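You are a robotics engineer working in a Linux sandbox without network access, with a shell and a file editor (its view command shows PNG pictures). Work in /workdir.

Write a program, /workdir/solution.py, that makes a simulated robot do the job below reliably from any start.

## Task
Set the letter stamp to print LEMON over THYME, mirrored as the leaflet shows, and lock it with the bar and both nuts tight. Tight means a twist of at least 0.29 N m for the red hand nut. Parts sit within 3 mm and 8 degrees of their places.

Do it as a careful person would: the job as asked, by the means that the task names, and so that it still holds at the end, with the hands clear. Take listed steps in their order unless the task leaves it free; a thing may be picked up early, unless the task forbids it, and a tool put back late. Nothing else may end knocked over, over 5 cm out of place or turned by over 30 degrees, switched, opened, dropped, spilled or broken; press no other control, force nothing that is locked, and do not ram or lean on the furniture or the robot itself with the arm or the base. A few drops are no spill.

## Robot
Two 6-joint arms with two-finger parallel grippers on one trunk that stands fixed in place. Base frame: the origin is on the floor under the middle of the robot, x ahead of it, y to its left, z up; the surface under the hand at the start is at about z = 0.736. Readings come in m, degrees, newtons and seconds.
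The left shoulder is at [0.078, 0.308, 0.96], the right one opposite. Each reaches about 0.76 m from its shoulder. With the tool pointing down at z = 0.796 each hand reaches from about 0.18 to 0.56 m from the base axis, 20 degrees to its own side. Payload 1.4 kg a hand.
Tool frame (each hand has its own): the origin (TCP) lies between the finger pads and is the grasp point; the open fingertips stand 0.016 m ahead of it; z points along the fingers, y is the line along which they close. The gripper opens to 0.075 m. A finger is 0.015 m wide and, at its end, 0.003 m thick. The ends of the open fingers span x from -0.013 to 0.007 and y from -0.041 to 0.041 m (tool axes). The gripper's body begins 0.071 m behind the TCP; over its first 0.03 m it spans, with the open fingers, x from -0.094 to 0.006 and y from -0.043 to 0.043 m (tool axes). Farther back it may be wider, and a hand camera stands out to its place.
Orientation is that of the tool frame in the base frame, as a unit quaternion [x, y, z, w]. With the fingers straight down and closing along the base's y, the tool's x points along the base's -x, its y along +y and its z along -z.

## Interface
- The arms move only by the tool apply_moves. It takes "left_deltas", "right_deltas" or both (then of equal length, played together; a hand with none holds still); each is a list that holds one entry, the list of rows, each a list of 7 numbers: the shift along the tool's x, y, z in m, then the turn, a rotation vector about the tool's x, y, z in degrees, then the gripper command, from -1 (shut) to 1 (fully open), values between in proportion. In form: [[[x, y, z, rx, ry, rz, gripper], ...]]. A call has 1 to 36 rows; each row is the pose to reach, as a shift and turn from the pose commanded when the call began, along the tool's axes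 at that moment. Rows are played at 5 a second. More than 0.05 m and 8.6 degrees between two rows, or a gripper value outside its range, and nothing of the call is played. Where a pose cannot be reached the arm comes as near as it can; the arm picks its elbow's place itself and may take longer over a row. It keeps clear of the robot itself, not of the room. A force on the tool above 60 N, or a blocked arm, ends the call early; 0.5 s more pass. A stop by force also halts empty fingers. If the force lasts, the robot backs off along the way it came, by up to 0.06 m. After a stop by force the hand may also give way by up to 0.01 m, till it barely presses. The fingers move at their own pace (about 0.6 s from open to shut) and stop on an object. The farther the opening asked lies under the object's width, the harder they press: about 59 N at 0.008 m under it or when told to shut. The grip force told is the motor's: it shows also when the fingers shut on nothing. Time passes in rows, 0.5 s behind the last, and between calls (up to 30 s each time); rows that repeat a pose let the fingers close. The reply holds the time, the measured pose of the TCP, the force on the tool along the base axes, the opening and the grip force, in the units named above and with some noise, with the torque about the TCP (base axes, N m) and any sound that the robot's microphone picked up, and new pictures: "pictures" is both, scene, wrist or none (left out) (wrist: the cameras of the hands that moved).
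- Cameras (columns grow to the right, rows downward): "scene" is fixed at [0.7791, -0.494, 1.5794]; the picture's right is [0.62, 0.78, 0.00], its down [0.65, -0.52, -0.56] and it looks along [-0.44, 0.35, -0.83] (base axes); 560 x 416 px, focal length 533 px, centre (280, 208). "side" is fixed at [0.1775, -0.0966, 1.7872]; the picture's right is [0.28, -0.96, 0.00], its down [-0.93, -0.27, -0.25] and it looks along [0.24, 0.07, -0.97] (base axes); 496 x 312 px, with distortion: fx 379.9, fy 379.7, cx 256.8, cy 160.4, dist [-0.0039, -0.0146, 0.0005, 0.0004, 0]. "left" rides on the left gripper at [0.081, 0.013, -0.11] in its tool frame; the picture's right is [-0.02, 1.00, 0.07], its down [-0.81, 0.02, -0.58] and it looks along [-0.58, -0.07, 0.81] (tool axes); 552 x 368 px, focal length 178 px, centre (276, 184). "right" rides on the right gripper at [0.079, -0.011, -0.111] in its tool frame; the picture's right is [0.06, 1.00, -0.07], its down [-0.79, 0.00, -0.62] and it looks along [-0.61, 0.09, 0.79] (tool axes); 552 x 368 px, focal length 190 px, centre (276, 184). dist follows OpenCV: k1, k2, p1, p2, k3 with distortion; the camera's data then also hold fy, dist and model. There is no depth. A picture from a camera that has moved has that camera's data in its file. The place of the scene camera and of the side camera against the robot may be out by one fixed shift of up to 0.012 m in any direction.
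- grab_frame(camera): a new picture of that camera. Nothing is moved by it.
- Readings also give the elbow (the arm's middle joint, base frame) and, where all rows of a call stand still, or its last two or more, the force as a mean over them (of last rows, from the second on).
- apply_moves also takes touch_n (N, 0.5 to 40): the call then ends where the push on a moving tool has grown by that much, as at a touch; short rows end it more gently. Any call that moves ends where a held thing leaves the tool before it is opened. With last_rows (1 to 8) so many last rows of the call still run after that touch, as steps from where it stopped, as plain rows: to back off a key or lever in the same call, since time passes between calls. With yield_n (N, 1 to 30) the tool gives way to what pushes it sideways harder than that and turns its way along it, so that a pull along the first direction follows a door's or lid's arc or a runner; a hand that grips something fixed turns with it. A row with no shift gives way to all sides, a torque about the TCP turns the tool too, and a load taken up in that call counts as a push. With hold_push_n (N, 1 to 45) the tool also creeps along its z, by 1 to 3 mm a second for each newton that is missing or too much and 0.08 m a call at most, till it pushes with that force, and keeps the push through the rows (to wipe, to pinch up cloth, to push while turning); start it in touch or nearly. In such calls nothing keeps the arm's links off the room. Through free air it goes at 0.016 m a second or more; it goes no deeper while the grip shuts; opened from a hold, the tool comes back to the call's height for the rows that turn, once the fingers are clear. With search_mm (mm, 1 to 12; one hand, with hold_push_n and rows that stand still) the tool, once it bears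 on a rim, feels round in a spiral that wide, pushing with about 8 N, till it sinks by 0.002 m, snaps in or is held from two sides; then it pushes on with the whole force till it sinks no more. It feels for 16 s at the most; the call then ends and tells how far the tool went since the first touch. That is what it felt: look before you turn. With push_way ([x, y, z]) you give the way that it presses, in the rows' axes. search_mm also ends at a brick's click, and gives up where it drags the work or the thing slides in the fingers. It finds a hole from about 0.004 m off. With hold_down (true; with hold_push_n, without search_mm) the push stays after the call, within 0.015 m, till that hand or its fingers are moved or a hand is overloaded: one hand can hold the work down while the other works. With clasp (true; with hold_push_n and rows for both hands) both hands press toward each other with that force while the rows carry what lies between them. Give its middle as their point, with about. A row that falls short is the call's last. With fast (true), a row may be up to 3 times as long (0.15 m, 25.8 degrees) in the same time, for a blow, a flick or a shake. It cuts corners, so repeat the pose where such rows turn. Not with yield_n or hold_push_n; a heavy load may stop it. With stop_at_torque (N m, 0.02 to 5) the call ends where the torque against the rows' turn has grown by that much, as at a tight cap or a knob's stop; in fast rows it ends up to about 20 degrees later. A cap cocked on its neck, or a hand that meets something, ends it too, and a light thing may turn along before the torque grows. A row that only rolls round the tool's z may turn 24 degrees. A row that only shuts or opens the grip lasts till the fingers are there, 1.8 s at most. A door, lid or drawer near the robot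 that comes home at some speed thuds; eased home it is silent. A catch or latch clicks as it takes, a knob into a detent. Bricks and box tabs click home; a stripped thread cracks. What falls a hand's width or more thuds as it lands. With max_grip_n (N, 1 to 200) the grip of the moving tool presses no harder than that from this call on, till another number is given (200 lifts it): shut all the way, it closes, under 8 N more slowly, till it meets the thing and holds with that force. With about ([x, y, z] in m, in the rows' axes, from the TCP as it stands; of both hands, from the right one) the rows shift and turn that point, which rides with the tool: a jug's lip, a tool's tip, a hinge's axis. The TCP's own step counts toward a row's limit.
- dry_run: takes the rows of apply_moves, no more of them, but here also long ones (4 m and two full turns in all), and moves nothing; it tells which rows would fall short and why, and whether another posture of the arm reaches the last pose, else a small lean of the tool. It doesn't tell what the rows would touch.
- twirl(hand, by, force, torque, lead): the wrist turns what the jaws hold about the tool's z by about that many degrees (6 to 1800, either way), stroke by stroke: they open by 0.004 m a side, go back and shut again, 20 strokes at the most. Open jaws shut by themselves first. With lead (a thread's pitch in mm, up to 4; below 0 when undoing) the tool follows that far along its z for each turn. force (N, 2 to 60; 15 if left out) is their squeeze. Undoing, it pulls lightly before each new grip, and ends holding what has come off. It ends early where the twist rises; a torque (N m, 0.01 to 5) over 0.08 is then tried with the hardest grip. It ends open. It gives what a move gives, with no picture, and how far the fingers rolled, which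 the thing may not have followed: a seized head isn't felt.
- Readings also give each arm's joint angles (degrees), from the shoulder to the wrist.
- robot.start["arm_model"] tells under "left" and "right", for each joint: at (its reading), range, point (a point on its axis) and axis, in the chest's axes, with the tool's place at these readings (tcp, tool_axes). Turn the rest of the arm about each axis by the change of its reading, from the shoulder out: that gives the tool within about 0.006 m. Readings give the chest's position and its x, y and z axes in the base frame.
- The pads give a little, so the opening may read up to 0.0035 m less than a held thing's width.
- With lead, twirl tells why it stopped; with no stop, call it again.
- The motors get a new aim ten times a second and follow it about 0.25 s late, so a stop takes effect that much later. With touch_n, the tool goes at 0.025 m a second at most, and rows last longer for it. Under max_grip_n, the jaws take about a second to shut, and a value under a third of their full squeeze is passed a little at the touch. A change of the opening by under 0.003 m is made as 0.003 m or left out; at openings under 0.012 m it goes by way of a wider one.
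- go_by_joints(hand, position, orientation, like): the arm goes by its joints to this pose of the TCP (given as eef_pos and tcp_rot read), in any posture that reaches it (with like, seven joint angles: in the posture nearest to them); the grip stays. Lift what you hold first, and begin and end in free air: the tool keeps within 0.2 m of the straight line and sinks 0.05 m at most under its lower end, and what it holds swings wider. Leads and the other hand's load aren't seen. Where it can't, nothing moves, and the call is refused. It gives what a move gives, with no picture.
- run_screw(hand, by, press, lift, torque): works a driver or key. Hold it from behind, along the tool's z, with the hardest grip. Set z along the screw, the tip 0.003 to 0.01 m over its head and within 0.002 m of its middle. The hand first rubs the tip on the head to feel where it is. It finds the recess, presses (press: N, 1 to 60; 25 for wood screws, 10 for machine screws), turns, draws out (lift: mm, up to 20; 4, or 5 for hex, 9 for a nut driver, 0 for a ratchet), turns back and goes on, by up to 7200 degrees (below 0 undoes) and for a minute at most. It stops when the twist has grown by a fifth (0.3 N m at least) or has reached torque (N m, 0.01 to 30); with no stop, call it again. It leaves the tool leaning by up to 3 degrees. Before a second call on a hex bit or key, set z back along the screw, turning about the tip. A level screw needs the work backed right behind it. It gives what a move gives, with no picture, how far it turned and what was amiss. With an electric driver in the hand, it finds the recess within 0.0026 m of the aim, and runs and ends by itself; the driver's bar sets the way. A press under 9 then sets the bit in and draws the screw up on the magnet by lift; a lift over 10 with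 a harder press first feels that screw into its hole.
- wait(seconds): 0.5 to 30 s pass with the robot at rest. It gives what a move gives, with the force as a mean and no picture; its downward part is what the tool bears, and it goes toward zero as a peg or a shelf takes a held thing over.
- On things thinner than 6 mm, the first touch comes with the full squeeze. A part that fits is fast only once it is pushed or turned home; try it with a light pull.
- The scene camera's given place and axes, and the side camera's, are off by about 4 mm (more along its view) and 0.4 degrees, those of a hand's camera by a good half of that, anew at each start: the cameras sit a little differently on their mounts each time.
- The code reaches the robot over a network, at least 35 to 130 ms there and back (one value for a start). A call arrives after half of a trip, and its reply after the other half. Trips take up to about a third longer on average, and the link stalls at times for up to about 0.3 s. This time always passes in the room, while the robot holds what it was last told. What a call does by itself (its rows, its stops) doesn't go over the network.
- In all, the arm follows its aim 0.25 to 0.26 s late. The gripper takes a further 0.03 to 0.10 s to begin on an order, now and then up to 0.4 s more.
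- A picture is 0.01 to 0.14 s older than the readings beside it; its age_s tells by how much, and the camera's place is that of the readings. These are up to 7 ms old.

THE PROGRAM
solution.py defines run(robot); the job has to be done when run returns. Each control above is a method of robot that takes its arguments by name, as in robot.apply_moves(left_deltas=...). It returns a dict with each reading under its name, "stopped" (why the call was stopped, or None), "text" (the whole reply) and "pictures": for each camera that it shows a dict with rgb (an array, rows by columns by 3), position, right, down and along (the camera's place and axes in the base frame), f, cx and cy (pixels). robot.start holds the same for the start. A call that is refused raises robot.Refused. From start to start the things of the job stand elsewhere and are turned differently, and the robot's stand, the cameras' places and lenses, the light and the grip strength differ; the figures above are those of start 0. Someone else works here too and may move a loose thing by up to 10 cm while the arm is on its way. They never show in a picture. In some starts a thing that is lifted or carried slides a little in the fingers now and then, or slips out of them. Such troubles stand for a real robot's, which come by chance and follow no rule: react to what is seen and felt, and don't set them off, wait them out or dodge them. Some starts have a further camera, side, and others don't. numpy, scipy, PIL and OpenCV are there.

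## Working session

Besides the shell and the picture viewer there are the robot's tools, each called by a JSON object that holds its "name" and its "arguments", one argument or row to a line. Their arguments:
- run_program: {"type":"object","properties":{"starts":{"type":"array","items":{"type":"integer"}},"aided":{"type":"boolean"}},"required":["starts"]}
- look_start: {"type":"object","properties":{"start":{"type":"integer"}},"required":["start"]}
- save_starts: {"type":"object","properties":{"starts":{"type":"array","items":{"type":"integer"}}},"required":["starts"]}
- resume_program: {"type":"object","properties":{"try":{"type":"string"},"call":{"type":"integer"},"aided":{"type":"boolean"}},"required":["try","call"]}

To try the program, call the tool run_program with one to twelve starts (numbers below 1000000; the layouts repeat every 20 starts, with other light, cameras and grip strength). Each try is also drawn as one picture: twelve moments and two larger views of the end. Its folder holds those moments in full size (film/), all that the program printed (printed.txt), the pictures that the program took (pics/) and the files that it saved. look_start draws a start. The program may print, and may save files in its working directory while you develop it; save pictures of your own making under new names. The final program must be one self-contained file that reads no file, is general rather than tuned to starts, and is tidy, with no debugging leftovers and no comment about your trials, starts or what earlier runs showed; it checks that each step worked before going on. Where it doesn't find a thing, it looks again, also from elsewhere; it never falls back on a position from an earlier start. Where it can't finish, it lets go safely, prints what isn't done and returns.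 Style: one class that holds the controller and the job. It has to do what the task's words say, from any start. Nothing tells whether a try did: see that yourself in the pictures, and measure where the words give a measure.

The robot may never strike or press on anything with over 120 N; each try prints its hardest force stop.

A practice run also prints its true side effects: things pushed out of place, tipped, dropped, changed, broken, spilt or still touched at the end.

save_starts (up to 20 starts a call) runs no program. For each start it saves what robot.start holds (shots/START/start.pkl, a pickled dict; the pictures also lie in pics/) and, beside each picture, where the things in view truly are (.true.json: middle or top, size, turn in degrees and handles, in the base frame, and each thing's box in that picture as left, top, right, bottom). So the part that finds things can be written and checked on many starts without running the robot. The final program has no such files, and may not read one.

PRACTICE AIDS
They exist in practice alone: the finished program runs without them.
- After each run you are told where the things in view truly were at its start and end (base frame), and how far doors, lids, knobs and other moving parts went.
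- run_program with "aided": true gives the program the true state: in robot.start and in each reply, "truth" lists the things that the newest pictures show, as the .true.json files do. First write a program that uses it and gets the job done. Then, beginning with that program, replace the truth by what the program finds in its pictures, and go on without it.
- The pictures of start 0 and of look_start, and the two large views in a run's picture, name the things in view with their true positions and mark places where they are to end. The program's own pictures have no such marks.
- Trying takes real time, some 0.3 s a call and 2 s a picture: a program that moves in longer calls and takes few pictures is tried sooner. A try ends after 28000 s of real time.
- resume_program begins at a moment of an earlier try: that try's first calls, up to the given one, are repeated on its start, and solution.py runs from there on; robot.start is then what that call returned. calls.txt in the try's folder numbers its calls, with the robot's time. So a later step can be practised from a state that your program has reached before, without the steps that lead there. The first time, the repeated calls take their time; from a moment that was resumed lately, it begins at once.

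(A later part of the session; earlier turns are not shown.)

View /workdir/dev/a.png

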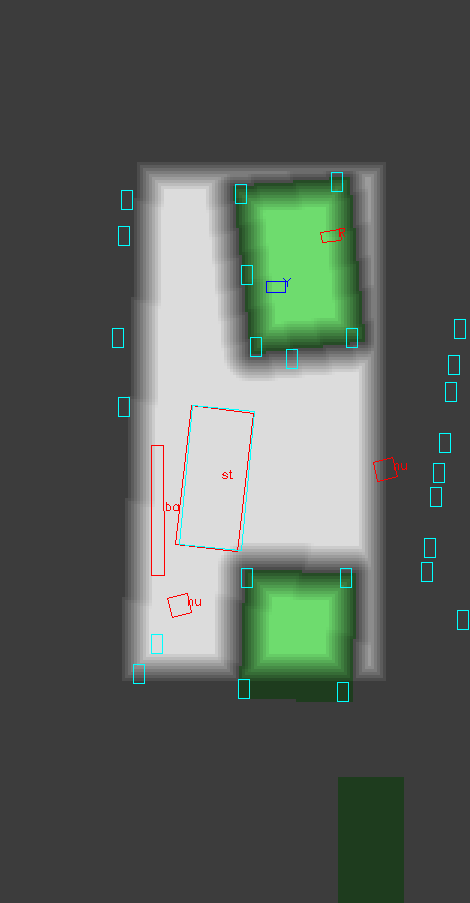

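```bash
cd /workdir; ls; wc -l src/*.py; ls runs | tail -20
```

```text
__pycache__
dev
pics
runs
shots
solution.py
src
start0
   108 src/p1_geom.py
   124 src/p2_shapes.py
   394 src/p3_vision.py
   207 src/p4_plan.py
   230 src/p5_job.py
   330 src/p6_look.py
   227 src/p7_plan.py
   517 src/p8_do.py
  2137 total
042_start111
042_start114
042_start116
042_start117
042_start118
042_start119
043_start100
043_start101
043_start102
043_start103
043_start104
043_start106
043_start107
043_start113
043_start211
043_start214
043_start216
043_start217
044_start106
044_start217
```

```bash
cd /workdir; cat src/p6_look.py
```

```text
    # ------------------------------------------------------------ the look round

    def spot_stamp(self):
        """Rough pose of the stamp: the one on which the cameras agree best."""
        shape, found = shape_of("stamp", self.scale, self.fitted), []
        for camera in self.robot.start["pictures"]:
            if camera in HANDS:
                view = self.look(camera)
            else:
                picture = self.robot.grab_frame(camera=camera)["pictures"][camera]
                view = make_view(picture, camera_pose(picture))
            poses = shift(0.5, 0, self.table) @ turn(2, np.arange(-180, 0, 10))
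            for likeness, guess in seek(view, shape, poses, self.table + PLATE * MM, 0.36, 0.003, 3):
                match = fit(view, shape, guess, [15, 15, 15, 3, 3, 10])
                found.append((likeness * (0.3 + match.score) * match.seen, guess))
        support = [sum(score for score, other in found if norm(other[:3, 3] - pose[:3, 3]) < 0.04) + own for own, pose in found]
        note("spot", max(support, default=0))
        return found[np.argmax(support)][1] if max(support, default=0) > 0.7 else None

    def survey(self, x, y, span=0.4):
        """Pictures of the table round a point, from many postures of both arms."""
        views = []
        for hand in HANDS:
            side = np.sign(ARM_BASE[hand][1])
            across = np.linspace(np.clip(y + side * span, -span - 0.08, span + 0.08), y / 2 + side * 0.04, 4)
            spots = ([(x - 0.14, y, 0) for y in across] + [(x, y, side * roll) for roll in (-80, 0, 80)]
                     + [(x + 0.1, y, side * 70) for y in across[::-1]] + [(x - 0.02, y, side * -60) for y in across[:3]])
            views += [self.view_from_above([hand], np.array([*spot, self.table + PLATE * MM]), 0.19, 0.11, roll)
                      for *spot, roll in spots]
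        return [view for view in views if view]

    def place_of(self, sighting):
        """Pose of what a picture showed, by the present knowledge of the arm's errors and the parts' scale."""
        local = sighting.local.copy()
        local[:3, 3] *= self.scale / sighting.scale
        return sighting.view.pose @ local

    def calibrate(self, views, groups):
        """Finds the arms' errors, the table's height and the parts' scale with which the sightings of each thing agree."""
        sightings = [sighting for group in groups for sighting in group]
        owner = np.repeat(np.arange(len(groups)), [len(group) for group in groups])
        local = np.array([sighting.local for sighting in sightings])
        joints = np.array([sighting.view.joints for sighting in sightings])
        hands = np.array([sighting.view.hand for sighting in sightings])
        scales = np.array([sighting.scale for sighting in sightings])
        noise = np.diag(np.square([0.8, 0.8, 0.8, 0.25, 0.25, 0.25]))
        weights = np.array([inv(np.linalg.cholesky(inv(sighting.firmness + 1e-4 * np.eye(6)) + noise)) for sighting in sightings])
        yaws = np.array([heading(self.place_of(sighting)[:, 0]) for sighting in sightings])
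        periods = np.array([SYMMETRY.get(sighting.name, 180) for sighting in sightings])
        places = np.array([[*self.place_of(group[0])[:2, 3] / MM, 0, heading(self.place_of(group[0])[:, 0])] for group in groups])
        flips = np.round((yaws - places[owner, 3]) / periods) * periods
        lifts = np.array([0.3 if group[0].name == "stamp" else 2.0 for group in groups])
        postures = inverse("left", shift(*grid((0.3, 0.35, 0.4, 0.45), (0.1, 0.3)), 0.8) @ DOWN)

        def adopt(values):
            for hand, errors in zip(HANDS, values[2:34].reshape(2, -1)):
                self.arms[hand].errors = USUAL_ERRORS + errors * ERROR_SPREAD
            self.table, self.scale = ROUGH_TABLE_HEIGHT + 0.007 * values[0], 1 + 0.05 * values[1]
            return values[34:].reshape(-1, 4)

        def residuals(values, tolerance):
            x, y, lift, yaw = adopt(values)[owner].T
            seen = local.copy()
            seen[:, :3, 3] *= (self.scale / scales)[:, None]
            for hand in HANDS:
                seen[hands == hand] = self.true_pose(hand, joints[hands == hand]) @ self.mount(hand) @ seen[hands == hand]
            error = to_vector(shift(-x * MM, -y * MM, -self.table - lift * MM) @ seen @ turn(2, -yaw - flips)) / VECTOR_UNIT
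            error = np.einsum("nij,nj->ni", weights, error)
            error /= (1 + (error**2).sum(1, keepdims=True) / tolerance**2)**0.42
            shifts = [(self.true_pose(hand, postures) - forward(hand, postures))[:, :3, 3] / TOOL_SHIFT for hand in HANDS]
            return np.concatenate([error.ravel(), np.ravel(shifts), values[:34], values[36::4] / lifts])

        values = np.concatenate([[(self.table - ROUGH_TABLE_HEIGHT) / 0.007, (self.scale - 1) / 0.05],
                                 *((self.arms[hand].errors - USUAL_ERRORS) / ERROR_SPREAD for hand in HANDS), places.ravel()])
        for tolerance in (10, 3):
            values = least_squares(residuals, values, args=(tolerance,), max_nfev=20, ftol=1e-4).x
        adopt(values)
        note("calib", len(sightings), self.table * 1000, self.scale * 100)
        for view in views:
            view.pose = self.true_pose(view.hand, view.joints) @ self.mount(view.hand)

    def sight_stamp(self, view, fitted, poses, reach, rises=(0,)):
        """The stamp in a picture, sought round the given poses; at several heights while the arm's errors are unknown."""
        shape, top = shape_of("stamp", self.scale, fitted), poses[0, 2, 3] + (PLATE + len(fitted)) * MM
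        cell, least = (0.002, 0.15) if reach < 0.05 else (0.003, 0.3)
        found = [item for rise in rises for item in seek(view, shape, shift(z=rise) @ poses, top + rise, reach, cell, least=least)]
        spread = [15, 15, 15, 4, 4, 10] if len(rises) > 1 else [8, 8, 2, 0.4, 0.4, 6]
        return [match_part(view, "stamp", self.scale, guess, spread, (2, 1), fitted)
                for _, guess in sorted(found, key=lambda item: item[0])[-1:]]

    def group(self, sightings, tolerance, label=str):
        """Sightings that show one and the same thing, the clearest first."""
        groups = []
        for sighting in sorted(sightings, key=lambda sighting: -sighting.quality):
            gaps = [norm((self.place_of(sighting) - self.place_of(group[0]))[:2, 3])
                    if label(group[0].name) == label(sighting.name) else np.inf for group in groups]
            if min(gaps, default=np.inf) < tolerance:
                groups[np.argmin(gaps)].append(sighting)
            else:
                groups.append([sighting])
        return groups

    def sight_all(self, views, kinds):
        return [sighting for view, kind in product(views, kinds)
                for sighting in sight(view, kind, np.array([*view.pose[:2, 3], self.table]), 0.24, self.scale, 2.0)]

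    def middle_of(self, thing):
        return apply(thing.pose, [0, 0, self.size_of(thing.name)[2] / 2])

    def enlist(self, views, sightings):
        """Adds the things that the sightings show, and as unread blocks of no trust whatever else stands out."""
        clutter, places = mosaic(views, np.array([*self.middle, self.table + 0.008]), GROUND_CELL, standing_out)
        clutter, found = blur(clutter, 1.5), []
        for group in self.group(sightings, 0.008, kind_of):
            weights = np.array([0.55 * item.quality**3 * (0.25 / norm(item.local[:3, 3]))**4 for item in group])
            votes = [weights[[other.name == item.name for other in group]].sum() for item in group]
            best = group[np.argmax(votes + 0.01 * weights)]
            trust = min(max(votes), 0.3) if best.name == "?" else max(votes)
            if trust > (0.2 if best.name == "?" else 0.6) or self.ground_at(clutter, self.place_of(best)[:3, 3]) > 0.2:
                found.append(SimpleNamespace(name=best.name, pose=self.place_of(best), trust=trust, checked=False))
        found.sort(key=lambda thing: (thing.name != "stamp", -thing.trust))
        found += [SimpleNamespace(name="?", pose=shift(*places[at][:2], self.table), trust=0.0, checked=False)
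                  for at in peaks(clutter, 0.25, 3, 80)]
        for thing in found:
            x, y = thing.pose[:2, 3] - self.middle
            room = self.room_at(thing.pose[:3, 3], trust=-1)
            if room > 0.004 if thing.trust > 0.3 else room > 0.011 and -0.28 < x < 0.26 and abs(y) < 0.58:
                self.things.append(thing)

    def map_ground(self, views):
        """Maps the mats and how far each point of the table lies from an edge of a mat or of the known table."""
        plan, places = mosaic(views, np.array([*self.middle, self.table]), GROUND_CELL,
                              lambda tone: np.dstack([tone[..., 1] - tone[..., 0], np.gradient(tone, axis=1)]))
        x, y = places[..., 0], places[..., 1]
        sure = np.array([self.middle_of(thing) for thing in self.things if thing.trust > 0.3])
        low, high = sure.min(0), np.maximum(sure.max(0), self.middle_of(self.stamp) + 0.09)
        self.limits[0] = high[0]
        self.widen_limits(low, high)
        mats = np.zeros(x.shape, np.uint8)
        band = (x > low[0]) & (x < self.limits[0])
        green = band & (plan[..., 0] > np.percentile(plan[band & (y > low[1]) & (y < high[1]), 0], 30) + 0.33)
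        for outline in cv2.findContours(green.astype(np.uint8), cv2.RETR_EXTERNAL, cv2.CHAIN_APPROX_SIMPLE)[0]:
            if cv2.contourArea(outline) * GROUND_CELL**2 > 0.003:
                cv2.fillConvexPoly(mats, np.round(cv2.boxPoints(cv2.minAreaRect(outline))).astype(np.int32), 1)
        edges = []
        for slope in np.arange(-0.2, 0.2, 0.01):
            nearest = (sure[:, 0] - slope * sure[:, 1]).min()
            line = np.round((nearest - x + slope * y) / GROUND_CELL)
            edges += [(norm(plan[line == k, 1:].clip(-0.1, 0.1).sum(0)), slope, nearest - k * GROUND_CELL) for k in range(4, 36)]
        _, slope, front = max(edges)
        note("front edge", slope, front, max(edges)[0], np.median([e[0] for e in edges]))
        inside = x - slope * y - front
        known = (inside > 0.008) & (x < high[0]) & (y > low[1] - 0.1) & (y < high[1] + 0.1)
        footing = sum(ndimage.distance_transform_edt(known & (mats == on), GROUND_CELL) for on in (0, 1))
        self.ground = SimpleNamespace(places=places, mats=mats, footing=footing, inside=inside)

    def ground_at(self, layer, points):
        """Values of a map of the table at the given points."""
        cells = np.round((points[..., :2] - self.middle) / GROUND_CELL * [1, -1]).astype(int) + len(layer) // 2
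        return layer[cells[..., 1].clip(0, len(layer) - 1), cells[..., 0].clip(0, len(layer) - 1)]

    def look_round(self):
        """Finds the stamp, then the arms' errors, the loose parts and the free table."""
        for hand in HANDS:
            self.park(hand)
        rough = self.spot_stamp()
        if rough is None:
            for hand in HANDS:
                self.view_from_above([hand], np.array([0.48, ARM_BASE[hand][1] / 3, self.table]), 0.3, 0.15)
                rough = self.spot_stamp() if rough is None else rough
        if rough is None:
            raise RuntimeError("the stamp is not in view")
        self.middle = rough[:2, 3]
        self.limits = rough[[0, 1, 1], 3] + [0.11, -0.48, 0.48]
        views = self.survey(*self.middle)
        self.views = views  #dev
        stamps = [sighting for view in views
                  for sighting in self.sight_stamp(view, (), rough @ turn(2, [-7, 0, 7]), 0.09, np.arange(-0.03, 0.04, 0.012))
                  if sighting.quality > 0.6]
        if len(stamps) < 3:
            raise InterruptedError("the stamp was not seen clearly")
        self.calibrate(views, [max(self.group(stamps, 0.06), key=len)])
        parts = self.sight_all(views, ("block", "nut", "bar"))
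        for tolerance in (0.02, 0.01):
            self.calibrate(views, [group for group in self.group(stamps + parts, tolerance) if len(group) > 2])
        self.enlist(views, max(self.group(stamps, 0.008), key=len) + parts + self.sight_all(views, ["?"]))
        self.stamp = self.things[0]
        self.map_ground(views)
        note("things", *[f"{t.name}:{t.trust:.2f}{versus(self, t)}" for t in self.things if t.trust or "FALSE" not in versus(self, t)], len(self.things))
        note("errors", *[self.arms[h].errors for h in HANDS])

    # ------------------------------------------------------------ keeping track of things

    def hide_load(self, view):
        load = self.arms[view.hand].load
        if load:
            fingers = np.concatenate([finger_corners(side, load.width) for side in (-1, 1)])
            for corners in (apply(load.held, self.corners_of(load.name, 0.003)), fingers):
                hide(view, apply(self.tool(view.hand), corners))

    def locate_stamp(self, view, loose=()):
        """Renews the stamp's pose from a picture, with `loose` parts lying on it; False if the picture doesn't show it."""
        self.hide_load(view)
        fitted = self.fitted + loose
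        guess = shift(*self.stamp.pose[:2, 3], self.table) @ turn(2, heading(self.stamp.pose[:, 0]))
        found = [match_part(view, "stamp", self.scale, guess, [8, 8, 2, 0.4, 0.4, 4], (2, 1), fitted)]
        found += self.sight_stamp(view, fitted, guess @ turn(2, [-5, 0, 5]), 0.03)
        if max(sighting.quality for sighting in found) < 0.55:
            found += self.sight_stamp(view, fitted, guess @ turn(2, np.arange(0, 360, 6)), 0.25)
        best = max(found, key=lambda sighting: sighting.quality)
        note("  stamp", [f.quality for f in found], best.seen, to_vector(inv(guess) @ best.pose) / VECTOR_UNIT)
        if best.quality > 0.42:
            self.stamp.pose = nearest_turn("stamp", best.pose, guess)
        return best.quality > 0.42

    def search_stamp(self, hand):
        """Looks for the stamp from higher up and from several sides, also where the fixed cameras see it."""
        self.arms[other_than(hand)].parked = False
        for roll, distance in product((0, 70, -70), (0.28, 0.2)):
            rough = self.spot_stamp() if roll and distance < 0.25 else None
            if rough is not None:
                self.stamp.pose = nearest_turn("stamp", rough, self.stamp.pose)
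            view = self.view_from_above([hand], self.stamp.pose[:3, 3], distance, TRAVEL_HEIGHT, roll)
            if view and self.locate_stamp(view):
                return
        raise RuntimeError("the stamp is not in view")

    def confirm(self, view, thing):
        """Refines a loose thing's place from a close picture; gives how clearly the picture shows it there, turned that way.

        The thing is sought on the level, or, if it is seen from low down, on a slope that faces the camera.
        """
        ray = (thing.pose - view.pose)[:3, 3]
        line = view.pose[:3, 3] + np.outer(np.linspace(0, 0.93, 30), ray)
        for other in self.things:
            if other is not thing and other.trust > 0.3 and gap(line, other.pose, self.size_of(other.name)).min() < 0.003:
                hide(view, apply(other.pose, self.corners_of(other.name, 0.001)))
        slope = max(0.0, 45 - np.degrees(np.arcsin(-ray[2] / norm(ray))))
        frame = turn(1, slope) @ turn(2, -heading(ray))
        view, pose = altered(view, pose=frame @ view.pose), frame @ thing.pose
        top = apply(pose, [0, 0, self.size_of(thing.name)[2]])[2]
        found = seek(view, shape_of(thing.name, self.scale), pose[None], top, 0.014, 0.002 if thing.name == "bar" else 0.001)
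        matches = [match_part(view, thing.name, self.scale, guess, (4, 4, 0.1, 0.05, 0.05, 0.3 if slope else 1.5))
                   for guess in [pose] + [guess for _, guess in found]]
        best = max(matches, key=lambda match: match.quality)
        note("  confirm", thing.name, [m.quality for m in matches], best.score, best.detail, best.seen, to_vector(inv(pose) @ best.pose) / VECTOR_UNIT)
        snap(best, "confirm")  #dev
        if best.quality > 0.3:
            thing.pose = inv(frame) @ best.pose
        return best.quality

    def check_spot(self, view, thing, spot):
        """Makes sure that the table is bare where a thing is to be put; any edge there is marked on the map."""
        self.hide_load(view)
        for other in self.things:
            if other.trust > 0.3 and other is not self.arms[view.hand].load:
                hide(view, apply(other.pose, self.corners_of(other.name, 0.006) * [1, 1, 1 + (other is self.stamp)]))
        light, clear, places = plan_view(view, spot[:3, 3], 0.11, 0.002)
        edges = places[(norm(edge_field(np.log(light + 0.004)), axis=2) > 0.17**2) & (cv2.erode(np.uint8(clear), disc(2)) > 0)]
        edges = edges[gap(edges, spot, self.size_of(thing.name)) < 0.005]
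        if len(edges) > 8:
            for edge in edges:
                self.ground.footing = np.minimum(self.ground.footing, norm(self.ground.places - edge, axis=2) - 0.006).clip(0)
            raise InterruptedError("the place was not free")

    def sight_near(self, view, thing):
        """The best sighting at a thing's place, or else one nearby that may be the same part and is not known as another."""
        def plausible(sighting):
            middle = self.middle_of(sighting)
            margin = 0.02 if sighting.name == "?" else -0.01
            return (self.room_at(middle, thing, 0.3) > 0.004 and self.ground_at(self.ground.inside, middle) > margin
                    and (norm((middle - centre)[:2]) < 0.03 or len({thing.name, sighting.name} - {"?"}) < 2))

        centre = self.middle_of(thing)
        centre[2] = self.table + self.ground_at(self.ground.mats, centre) * MAT * MM
        for reach in (0.02, 0.14)[:1 + (thing.trust > 0.3)]:
            found = [sighting for guise in guises_of(kind_of(thing.name))
                     for sighting in sight(view, guise, centre, reach, self.scale) if plausible(sighting)]
            note("  near", thing.name, reach, [(f.name, f.quality) for f in found])
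            if found:
                return max(found, key=lambda sighting: sighting.quality - 0.3 * (sighting.name == "?"))
        return None

    def examine(self, thing):
        """Looks at a thing from several sides until two readings agree; strikes it off the list if it isn't there."""
        readings, seen = [altered(thing)], False
        for roll in (None, -60, 60, 0):
            view = self.view_from_above(HANDS, self.middle_of(thing), 0.15, TRAVEL_HEIGHT, roll)
            best = view and self.sight_near(view, thing)
            if best:
                thing.name, thing.pose, thing.checked, seen = best.name, best.pose, True, True
                note("  at", versus(self, thing))
                if any(alike(best, reading, 0.008) for reading in readings):
                    thing.trust = 1.0
                    self.widen_limits(self.middle_of(thing))
                    return
                readings.append(best)
            elif not seen and (thing.trust <= 0.3 or roll is not None):
                break
        thing.trust = 0.1
        if not seen:
            self.forget(thing)

    def forget(self, thing):
        self.things = [other for other in self.things if other is not thing]

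    def find(self, name):
        """The loose part of that name, or else a block that has yet to be stood up and read."""
        wanted, kind = [seat[0] for seat in self.pending()], kind_of(name)
        for searches in range(3):
            if searches:
                views = self.survey(*self.middle + [0.06 * (3 - 2 * searches), 0], 0.5)
                self.things = [thing for thing in self.things if thing.trust > 0.3 and kind_of(thing.name) != kind]
                self.enlist(views, self.sight_all(views, guises_of(kind)))
            while True:
                known = [thing for thing in self.things if thing.trust > 0.3 and kind_of(thing.name) == kind]
                names = [thing.name for thing in known]
                for thing in known:
                    if thing.name == name and thing.checked:
                        return thing
                doubtful = [thing for thing in self.things if kind_of(thing.name) == kind and not thing.checked
                            and (thing.trust or "?" not in names)
                            and (thing.name == name or thing.trust < 0.6 or names.count(thing.name) > wanted.count(thing.name))]
                if not doubtful:
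                    break
                self.examine(max(doubtful, key=lambda thing: (thing.name == name, thing.name in wanted, thing.trust)))
            if "?" in names:
                return known[names.index("?")]
        raise RuntimeError(f"no {name} was found")
```

```bash
cd /workdir; cat src/p8_do.py
```

```text
    # ------------------------------------------------------------ picking up and putting down

    def contact_height(self, hand, aimed):
        """How far above the pose aimed at lies what the tool presses on; the readings miss a fifth of the arm's give."""
        return 1.25 * (self.tool(hand) - aimed)[2, 3]

    def touch_down(self, hand, pose, depths=(0.005, 0.009, 0.013)):
        """Lowers the tool past the pose at which it should touch; gives how far above that pose it did."""
        for depth in depths:
            self.glide(hand, shift(z=-depth) @ pose, speed=0.025)
            pressed = self.contact_height(hand, shift(z=-depth) @ pose)
            note("  touch", (pressed - depth) * 1000, "pressed", pressed * 1000, self.reply[hand + "_ft_force"])
            if pressed > 0.003:
                break
        return pressed - depth

    def check_load(self, view):
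        """Finds in a picture how the load sits between the fingers."""
        load = self.arms[view.hand].load
        in_tool = altered(view, pose=self.mount(view.hand))
        spread = [0.1, 1, 0.1, 0.1, 0.1, 0.3] if load.name == "bar" else [3, 0.5, 0.3, 0.1, 0.1, 0.1]
        matches = [match_part(in_tool, load.name, self.scale, shift(slide) @ load.held, spread, (2, 1))
                   for slide in ((0,) if load.name == "bar" else (0, -0.004, 0.004))]
        match = max(matches, key=lambda match: match.score + match.strokes - 40 * abs(match.pose - load.held)[0, 3])
        note("  load", match.score, to_vector(shift(z=-PAD) @ match.pose @ inv(load.held) @ shift(z=PAD)) / VECTOR_UNIT, match.strokes, match.outline)
        snap(match, "load")  #dev
        if match.score > (0.75 if load.name == "nut" else 0.3):
            load.held = match.pose

    def close_in(self, hand, thing, grip, height, least):
        """Takes a look at a thing and moves to that height over its grip; gives the camera's pose."""
        view = self.look(hand)
        if thing is self.stamp:
            self.require_stamp(view)
        elif self.confirm(view, thing) < least:
            thing.checked = False
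            raise InterruptedError("a part was not in its place")
        if self.settle(hand, shift(z=height) @ thing.pose @ grip, 0.0015 + height / 5) > 0.008 + height / 5:
            raise InterruptedError("the hand was hindered")
        return view.pose

    def pick(self, thing, plan):
        """Closes in on a thing by sight, feels for the surface under it if there is room, and lifts it."""
        hand, arm, grip = plan.hand, self.arms[plan.hand], turn(2, plan.slack) @ plan.grip
        opening = self.opening_for(thing, plan.width)
        surface = lowest(thing.pose, self.corners_of(thing.name)) + (thing is self.stamp) * PLATE * self.scale * MM
        low = lowest(thing.pose @ grip, finger_corners(1, 0)) - surface
        feel = low < 0.008 or self.feeling_effort(hand, thing.pose @ grip[None], thing, opening) < 12
        arm.failures.append(thing.pose @ grip)
        arm.opening = OPEN
        self.move_over(hand, thing.pose @ grip)
        arm.opening = opening if feel else plan.width + FINGER_ROOM
        self.close_in(hand, thing, grip, 0.025, 0.3)
        eye = self.close_in(hand, thing, grip, max(0.007 - low, 0), 0.12)
        if feel:
            self.glide(hand, shift(z=0.007 - low) @ thing.pose @ grip)
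            thing.pose = along_ray(thing.pose, eye, self.touch_down(hand, shift(z=-low) @ thing.pose @ grip))
            self.glide(hand, shift(z=max(0.003 - low, 0)) @ thing.pose @ grip)
            if thing is not self.stamp:
                self.close_in(hand, thing, grip, max(0.001 - low, 0), 0)
        tool = self.tool(hand)
        self.set_fingers(hand, SHUT)
        thing.held, thing.width = inv(tool) @ thing.pose @ turn(2, plan.slack), plan.width
        thing.held[1, 3] = inv(plan.grip)[1, 3]
        note("  grip", self.reply[hand + "_opening"] * 1000, plan.width * 1000, self.reply[hand + "_grasp_force"], (thing.held - inv(plan.grip))[:3, 3] * 1000)
        if not -0.004 < self.reply[hand + "_opening"] - plan.width < 0.0025:
            self.set_fingers(hand, plan.width + FINGER_ROOM)
            thing.checked = False
            raise InterruptedError("the grip missed")
        arm.load, thing.trust = thing, 1.0
        arm.failures.pop()
        if thing is not self.stamp:
            self.rise(hand)
            self.check_load(self.look(hand))

    def rake_in(self, thing, plan):
        """Draws a part that can't be gripped where it lies nearer to an arm."""
        self.arms[plan.hand].opening = SHUT
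        self.move_over(plan.hand, thing.pose @ plan.grip)
        for height, least in ((0.025, 0.3), (0.01, 0)):
            self.close_in(plan.hand, thing, plan.grip, height, least)
        pose = thing.pose @ plan.grip
        pose = shift(z=self.touch_down(plan.hand, pose) - 0.005) @ pose
        self.glide(plan.hand, shift(*plan.way) @ pose, speed=0.03)
        self.rise(plan.hand)
        thing.pose, thing.checked = shift(*plan.way) @ thing.pose, False

    def release(self, hand, room=FINGER_ROOM):
        arm = self.arms[hand]
        load, arm.load = arm.load, None
        load.pose = self.tool(hand) @ load.held
        self.set_fingers(hand, load.width + room)
        self.rise(hand)
        self.set_fingers(hand, OPEN)

    def set_down(self, hand, spot):
        load = self.arms[hand].load
        self.move_over(hand, spot @ inv(load.held))
        view = self.look(hand)
        self.check_load(view)
        self.check_spot(view, load, spot)
        self.settle(hand, shift(z=0.007) @ spot @ inv(load.held), 0.003)
        height = self.touch_down(hand, spot @ inv(load.held))
        self.glide(hand, shift(z=height - 0.001) @ spot @ inv(load.held))
        self.release(hand)
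        load.pose[2, 3] = spot[2, 3]
        load.checked = self.confirm(self.look(hand), load) > 0.3 and load.name != "?"

    def put_aside(self, hand):
        """Puts the load down in the best free place."""
        load = self.arms[hand].load
        spots, costs = self.resting_places(load)
        costs = costs + self.effort(hand, spots @ inv(load.held))
        best = np.argsort(costs)[:100]
        costs = costs[best] + self.crowding(spots[best] @ inv(load.held), load.width + FINGER_ROOM, load)
        if not np.isfinite(costs).any():
            raise RuntimeError(f"there is no room to put the {load.name} down")
        self.set_down(hand, spots[best[costs.argmin()]])

    def require_stamp(self, view):
        """Makes sure that the stamp is still about where it was, and finds how the load sits."""
        before, hand = self.stamp.pose, view.hand
        if self.arms[hand].load:
            self.check_load(view)
        if not self.locate_stamp(view):
            self.search_stamp(hand)
        elif norm((self.stamp.pose - before)[:3, 3]) < 0.02:
            return
        raise InterruptedError("the stamp was not in its place")

    def arrange_stamp(self):
        """True if the stamp is within good reach; else clears a part out of its way or moves it."""
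        pending = self.pending()
        urgent = pending[:1] if pending[0] in TYPE_SEATS else pending
        handy = all(self.seat_effort(seat, self.stamp.pose[None]).min() < 2.5 for seat in urgent)
        if self.fitted and handy and not self.overhangs():
            return True
        plan = self.choose_berth()
        if plan.hand is None:
            return True
        obstacles = sorted(self.in_the_way(plan.spot), key=lambda thing: thing.checked)
        if not obstacles:
            self.move_stamp(plan)
        elif not obstacles[0].checked:
            self.examine(obstacles[0])
        else:
            self.clear_away(obstacles[0])
        return False

    def clear_away(self, thing):
        """Moves a part out of the stamp's way; if that is much harder than was reckoned, the stamp's place is chosen anew."""
        seat = next(seat for seat in SEATS if kind_of(seat[0]) == kind_of(thing.name))
        plan = self.plan(thing, seat, direct=False)
        if plan.cost > 5 * self.burden_of(thing):
            self.burdens[thing.name] = plan.cost / 3
        else:
            self.pick(thing, plan)
            self.set_down(plan.hand, plan.spot)

    def move_stamp(self, plan):
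        self.check_spot(self.view_from_above([plan.hand], plan.spot[:3, 3], 0.24, TRAVEL_HEIGHT) or self.look(plan.hand), self.stamp, plan.spot)
        self.pick(self.stamp, plan)
        path = self.stamp_path(plan.spot) @ inv(self.stamp.held)
        if BAR_SEAT in self.fitted:
            self.glide(plan.hand, *shift(z=-0.002) @ path[::4], speed=0.04)
        else:
            self.glide(plan.hand, *shift(z=0.018) @ path[::4], speed=0.05)
            self.touch_down(plan.hand, path[-1])
        self.release(plan.hand)
        self.require_stamp(self.look(plan.hand))

    # ------------------------------------------------------------ fitting the parts

    def load_offset(self, hand, seat):
        """Shift and turn of the load from its seat."""
        return to_vector(inv(self.seat_pose(seat)) @ self.tool(hand) @ self.arms[hand].load.held)

    def seating(self, hand, seat):
        """The tool's pose in which the load is in its seat."""
        place = self.seat_pose(seat)
        return (upright(hand, place) if seat[0] == "nut" else place) @ inv(self.arms[hand].load.held)

    def guide(self, hand, *poses, speed=0.025):
        """Moves the load along straight lines."""
        self.glide(hand, *(pose @ inv(self.arms[hand].load.held) for pose in poses), speed=speed)

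    def gauge_load(self, hand, pose):
        """Rests the load in a pose, to learn how far it is from the camera; False if it finds no rest there."""
        load = self.arms[hand].load
        self.guide(hand, shift(z=0.007) @ pose, speed=0.06)
        height, tool = self.touch_down(hand, pose @ inv(load.held), (0.005, 0.009)), self.tool(hand)
        rests = -0.0065 < height < 0.01
        if rests:
            load.held = inv(tool) @ along_ray(tool @ load.held, tool @ self.mount(hand), -height)
        return rests

    def aim_at(self, hand, seat, loose=()):
        """Renews the stamp's pose from close by, but keeps the height at which the seat was felt."""
        felt = self.seat_pose(seat)[2, 3]
        self.locate_stamp(self.look(hand), loose)
        self.stamp.pose = shift(z=felt - self.seat_pose(seat)[2, 3]) @ self.stamp.pose

    def press_along(self, hand, poses):
        """Moves the load through poses; gives the height at which it ends."""
        path = poses @ inv(self.arms[hand].load.held)
        self.follow(hand, path[1:])
        return poses[-1, 2, 3] + self.contact_height(hand, path[-1])

    def insert_block(self, hand, seat, attempt):
        """Dips one corner of the tilted block into the pocket, slides it into the pocket's corner and rights it there.

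        That pushes the stamp a little toward the corner's side, so the side with more room is taken.
        """
        def poses(side, *steps):
            return self.seat_pose(seat) @ [dipped(self.scale, side, *step) for step in steps]

        def cost(side):
            pushed = self.stamp.pose @ shift(y=0.008 * side)
            room = min(self.footing_of(pushed), self.room_at(self.rim_of(pushed), self.stamp).min(), 0.03)
            inward = side * seat[2] < 0
            return (self.effort(hand, poses(side, (0, 0, 0)) @ inv(load.held))[0]
                    + (-1)**attempt * (inward * (1.5 if len(self.fitted) > 4 else 0.2) + ((0.03 - room) / 0.015)**2))

        load = self.arms[hand].load
        side = min((-1, 1), key=cost)
        on_rim = self.seat_pose(seat) @ shift(-0.009, 0.005 * np.sign(seat[2]), POCKET_DEPTH * self.scale * MM)
        self.guide(hand, shift(z=0.032) @ on_rim, speed=0.08)
        if not self.gauge_load(hand, on_rim):
            return False
        self.guide(hand, shift(z=0.005) @ on_rim, *poses(side, (0, 4, 5)), speed=0.04)
        self.aim_at(hand, seat)
        path = poses(side, *insertion((3.5, 2, 5, 3.5, 0.5)[attempt]))
        self.settle(hand, path[0] @ inv(load.held), 0.0015)
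        height = self.press_along(hand, path) - self.seat_pose(seat)[2, 3]
        note("  insert", side, height * 1000, self.load_offset(hand, seat) / VECTOR_UNIT, self.reply[hand + "_ft_force"], "attempt", attempt)
        return abs(height) < 0.004

    def stud_top(self, hand, seat):
        """Pose of the top of the stud that a part goes onto first, turned as the part is then."""
        top = self.seat_pose((None, seat[1] or STUD_X, 0, PLATE + STUD))
        return upright(hand, top) if seat[0] == "nut" else top

    def hook_on(self, hand, seat, hole=0.0, pitch=0.0):
        """Taps the load on the stud, beside its hole and then in a spiral round it; True once it has sunk onto the stud.

        Where a tap ends higher than those before, they had sunk unnoticed, and the spiral begins anew.
        """
        def poised(x, y):
            return self.stud_top(hand, seat) @ turn(1, pitch) @ shift(x - hole, y)

        self.guide(hand, shift(z=0.012) @ poised(0, 0), speed=0.06)
        self.aim_at(hand, seat)
        if not self.gauge_load(hand, poised(0.005 + hole / 16, 0)):
            return False
        level, misses, grip = 0.0, 0, inv(self.arms[hand].load.held)
        for _ in range(20):
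            offset = spiral(0.8 * MM, 20)[misses] - [pitch * 0.1 * MM, 0]
            self.glide(hand, shift(z=0.007) @ self.tool(hand), shift(z=level + 0.007) @ poised(*offset) @ grip)
            self.aim_at(hand, seat)
            self.settle(hand, shift(z=level + 0.005) @ poised(*offset) @ grip, 0.0015)
            rise = self.touch_down(hand, shift(z=level) @ poised(*offset) @ grip, [0.006])
            note("  tap", offset * 1000, rise * 1000, self.load_offset(hand, seat)[:3] * 1000, spy(self, hand, seat))
            if rise < -0.0018:
                self.aim_at(hand, seat)
                miss = (self.tool(hand) @ inv(grip) @ shift(hole) - self.stud_top(hand, seat))[:2, 3]
                note("  miss", miss * 1000)
                return norm(miss) < 0.007
            level, misses = (level + rise, 0) if rise > 0.002 else (level + rise / 2, misses + 1)
        return False

    def feel(self, hand, pose, most=0.0):
        """How far above a pose the shut fingertips touch something that stands `most` above it at the most."""
        self.arms[hand].opening = SHUT
        self.move_over(hand, pose)
        self.settle(hand, shift(z=most + 0.008) @ pose, 0.002)
        return self.touch_down(hand, pose, np.arange(0.005 - most, 0.016, 0.005))

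    def rub_home(self, hand):
        """Rubs with the fingertips on the far end of the bar until it lies as low as the plate beside it says it should."""
        beside = self.on_far_end() @ shift(0.016, [-0.022, 0.022], self.size_of("bar")[2])
        pose = shift(z=self.feel(hand, beside[self.effort(hand, beside).argmin()])) @ self.on_far_end()
        height, angles = self.feel(hand, pose, STUD * MM), np.linspace(0, 4 * np.pi, 21)
        for radius in (0.004, 0.004, 0.006, 0.006, 0.008, 0.008):
            note("  bar end", height * 1000)
            if height < 0.003:
                break
            self.follow(hand, shift(radius * np.cos(angles), radius * np.sin(angles), height - 0.004) @ pose)
            height += self.touch_down(hand, shift(z=height) @ pose, np.arange(0.005, height + 0.012, 0.006))
        return -0.005 < height < 0.003

    def lay_bar(self, hand, seat, attempt):
        """Hooks the held end of the bar onto its stud and lowers the bar between the rows."""
        hole = STUD_X * self.scale * MM
        if not self.hook_on(hand, seat, hole, BAR_PITCH):
            return False
        for steps, short in ((SINKING, 0.005), (wobble(LOWERING, [3.5, 0, 0, 0, 0], 14), 0.012)):
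            path = hooked(self.stud_top(hand, seat), hole, *steps.T)
            height = self.press_along(hand, path) - path[-1, 2, 3]
            note("  lower", height * 1000, self.load_offset(hand, seat) / VECTOR_UNIT, self.reply[hand + "_ft_force"], spy(self, hand, seat))
            if height > short:
                raise InterruptedError("the bar did not go down")
        return True

    def on_far_end(self, stamps=None):
        """The tool's pose in which the fingertips rest on the far end of the seated bar."""
        return self.seat_pose((None, -56, 0, PLATE + SIZE["bar"][2]), stamps) @ DOWN @ shift(z=-TIP)

    def start_nut(self, hand, seat, attempt):
        """Sets the nut on its stud and turns it a little under light pressure, so that the thread takes."""
        if not self.hook_on(hand, seat):
            return False
        self.press_along(hand, upright(hand, shift(z=-0.009) @ self.stud_top(hand, seat), 30 * ease(8)))
        note("  started", spy(self, hand, seat))
        return True

    def is_seated(self, hand, seat):
        """Whether the part that has just been let go is in its seat: the bar is felt, the others are looked at."""
        if seat[0] == "bar":
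            self.aim_at(hand, seat, (seat,))
            return self.rub_home(hand)
        for roll in (None, 0, 70, -70):
            view = self.look(hand) if roll is None else self.view_from_above(
                [hand], self.seat_pose(seat)[:3, 3], 0.18, TRAVEL_HEIGHT, roll)
            if view and self.locate_stamp(view, (seat,)):
                if shows_part(view, seat[0], self.seat_pose(seat), self.scale):
                    return True
                note("  letter not read", roll)
        return False

    def take_back(self, hand, thing, seat):
        """Grips a part again that is not in its seat as it should be."""
        self.rise(hand)
        self.arms[hand].opening = thing.width + 0.01
        self.move_over(hand, self.seat_pose(seat) @ inv(thing.held))
        self.aim_at(hand, seat, (seat,))
        for height in (0.02, 0):
            self.settle(hand, self.seat_pose(seat) @ shift(z=height) @ inv(thing.held), 0.002)
        self.set_fingers(hand, SHUT)
        self.arms[hand].load = thing

    def brace_stamp(self, hand, seat):
        """Stands the shut fingers beside the stamp's far end and leaves them there."""
        self.require_stamp(self.view_from_above([hand], self.middle_of(self.stamp), 0.2, TRAVEL_HEIGHT) or self.look(hand))
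        poses, costs = (values[0] for values in self.bracing_effort(hand, seat, self.stamp.pose[None]))
        pose = poses[(costs + self.crowding(poses, SHUT, self.stamp)).argmin()]
        off = shift(*0.012 * np.sign(seat[1]) * self.stamp.pose[:2, 1])
        self.arms[hand].opening = SHUT
        self.move_over(hand, off @ pose)
        self.glide(hand, off @ pose, pose)
        self.arms[hand].parked = True

    def turn_nut(self, hand, poses, drag):
        """Turns the held nut by half a turn, or in small steps from where it resists; gives the twist that it took at the end."""
        roll, twist = -90, 0.0
        while roll < 82 and twist < TIGHT:
            rolls = np.linspace(roll, 90, 2 + int(90 - roll) // 6)
            resisted = not self.follow(hand, poses(rolls, -0.004), stop_at_torque=0.25)
            roll = max(roll, to_vector(inv(poses(0)) @ self.tool(hand))[5]) if resisted else 90
            twist = 0.0 if resisted else self.reply[hand + "_torque"][2] - drag
            note("  stroke", resisted, roll, twist, self.reply[hand + "_opening"] * 1000, self.reply[hand + "_ft_force"], spy(self, hand, self.pending()[0]))
            while (resisted or 0.15 < twist < TIGHT) and roll < 100:
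                resisted, roll = False, roll + 4
                self.follow(hand, poses(np.array([roll - 2, roll]), -0.004))
                twist = self.reply[hand + "_torque"][2] - drag
                note("  step", roll, twist, self.reply[hand + "_ft_force"], self.reply[other_than(hand) + "_ft_force"])
        if twist > 0.1:
            self.glide(hand, poses(roll - 10 * twist), speed=0.02)
        return twist

    def tighten(self, seat):
        """Screws a nut down in half turns until the twist has risen enough, while the other hand braces the stamp."""
        def poses(roll, lift=0.0):
            return upright(hand, shift(z=height + lift) @ self.seat_pose(seat), roll) @ grip

        hand, grips = HANDS[self.seat_effort(seat, self.stamp.pose[None]).argmin()], grips_of("nut", self.scale)
        grip, (width, _, thickness) = grips.poses[grips.fitting.argmin()], self.size_of("nut")
        height, drags = 0.0, [0.1]
        if not self.is_seated(hand, seat):
            self.fitted = self.fitted[:-1]
            raise InterruptedError("the nut has come off")
        self.brace_stamp(other_than(hand), seat)
        self.move_over(hand, poses(0))
        self.require_stamp(self.look(hand))
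        height = self.feel(hand, poses(0, thickness - lowest(grip, finger_corners(1, 0))), 0.006)
        self.glide(hand, poses(0, 0.022))
        self.set_fingers(hand, width + FINGER_ROOM)
        self.aim_at(hand, seat)
        for _ in range(24):
            self.glide(hand, poses(0, 0.022), poses(-90, 0.022), speed=0.1)
            self.glide(hand, poses(-90))
            self.set_fingers(hand, SHUT)
            if abs(self.reply[hand + "_opening"] - width) > 0.004:
                raise InterruptedError("the grip missed the nut")
            twist = self.turn_nut(hand, poses, np.median(drags))
            if twist < 0.1:
                drags.append(self.reply[hand + "_torque"][2])
                height -= THREAD / 2 * MM
            self.set_fingers(hand, width + 0.007)
            self.glide(hand, shift(z=0.022) @ self.tool(hand), speed=0.1)
            self.arms[hand].opening = width + FINGER_ROOM
            if twist >= TIGHT:
                self.tight += (seat,)
                self.locate_stamp(self.look(hand))
                note("TIGHT", twist, seated(self, seat))
                return
        raise InterruptedError("the nut did not tighten")

    def fit_part(self, seat):
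        """Fits a part, or else brings it to where it can be taken in a better grip."""
        self.berth = self.stamp.pose
        thing = self.find(seat[0])
        reach = self.reach_effort(thing, thing.pose[None])[0]
        if reach > (30 if thing.name in STROKES else 5) and (plan := self.plan_rake(thing)).cost < 2 * reach:
            self.rake_in(thing, plan)
            return
        if np.isinf(reach):
            raise RuntimeError(f"the {seat[0]} is out of reach")
        plan = self.plan(thing, seat, direct=thing.name == seat[0])
        if np.isinf(plan.cost):
            raise RuntimeError(f"the {seat[0]} can't be brought to its seat")
        self.pick(thing, plan)
        hand = plan.hand
        if plan.spot is not None:
            self.set_down(hand, plan.spot)
            self.relays += 1
            return
        way = {"block": self.insert_block, "bar": self.lay_bar, "nut": self.start_nut}[kind_of(seat[0])]
        self.arms[hand].failures.append(self.seating(hand, seat))
        for attempt in range(5):
            self.move_over(hand, self.seating(hand, seat))
            self.require_stamp(self.look(hand))
            if way(hand, seat, attempt):
                break
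        else:
            raise InterruptedError("a part did not go in")
        self.release(hand, 0.007)
        if not self.is_seated(hand, seat):
            self.take_back(hand, thing, seat)
            raise InterruptedError("a part was not in its seat")
        self.forget(thing)
        self.arms[hand].failures.pop()
        self.fitted, self.relays, self.burdens = self.fitted + (seat,), 0, {}
        note("FITTED", seat, seated(self, seat))

    # ------------------------------------------------------------ the job

    def free(self, hand):
        """Empties and raises a hand."""
        arm, opening = self.arms[hand], self.reply[hand + "_opening"]
        load = arm.load
        if load and opening < 0.4 * load.width:
            arm.load, load.checked, pose = None, False, self.tool(hand) @ load.held
            load.pose = shift(*pose[:2, 3], self.table) @ turn(2, heading(pose[:, 0]))
            note("DROPPED", load.name)
        elif load and load is self.stamp:
            self.touch_down(hand, shift(z=self.table - (self.tool(hand) @ load.held)[2, 3]) @ self.tool(hand))
            self.release(hand)
        elif load:
            self.put_aside(hand)
        elif arm.opening == SHUT and opening > 0.003:
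            self.set_fingers(hand, opening + 0.008)
        self.rise(hand)

    def recover(self):
        """Frees both hands; where one is hindered, the other makes way for the next try."""
        for hand in HANDS:
            try:
                self.free(hand)
            except InterruptedError:
                self.travel(other_than(hand), PARK[other_than(hand)])
                raise

    def advance(self):
        """Takes the next step of the job."""
        seat = self.pending()[0]
        if self.ground is None:
            self.look_round()
        elif self.arrange_stamp():
            (self.tighten if seat in self.fitted else self.fit_part)(seat)

    def work(self):
        restore(self)  #dev
        steps = Counter()
        while self.pending():
            steps[self.pending()[0]] += 1
            if steps[self.pending()[0]] > (16 if self.fitted else 30) or self.reply["t"] > PATIENCE:
                raise RuntimeError("there were too many setbacks")
            try:
                self.recover()
                keep(self)  #dev
                self.advance()
            except (InterruptedError, self.robot.Refused) as setback:
                note("SETBACK", setback)

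    def withdraw(self):
        """Lets go of everything and takes both hands clear."""
        for _ in range(3):
            with suppress(InterruptedError, RuntimeError, self.robot.Refused):
                self.recover()
                keep(self)  #dev
                for hand in HANDS:
                    self.arms[hand].opening, self.arms[hand].parked = OPEN, False
                    self.park(hand)
                return

    def run(self):
        try:
            self.work()
        except RuntimeError as reason:
            note("GAVE UP", reason)
            print(f"Not done, as {reason}: " + ", ".join(seat[0] for seat in self.pending()))
        self.withdraw()


def run(robot):
    StampSetter(robot).run()
```

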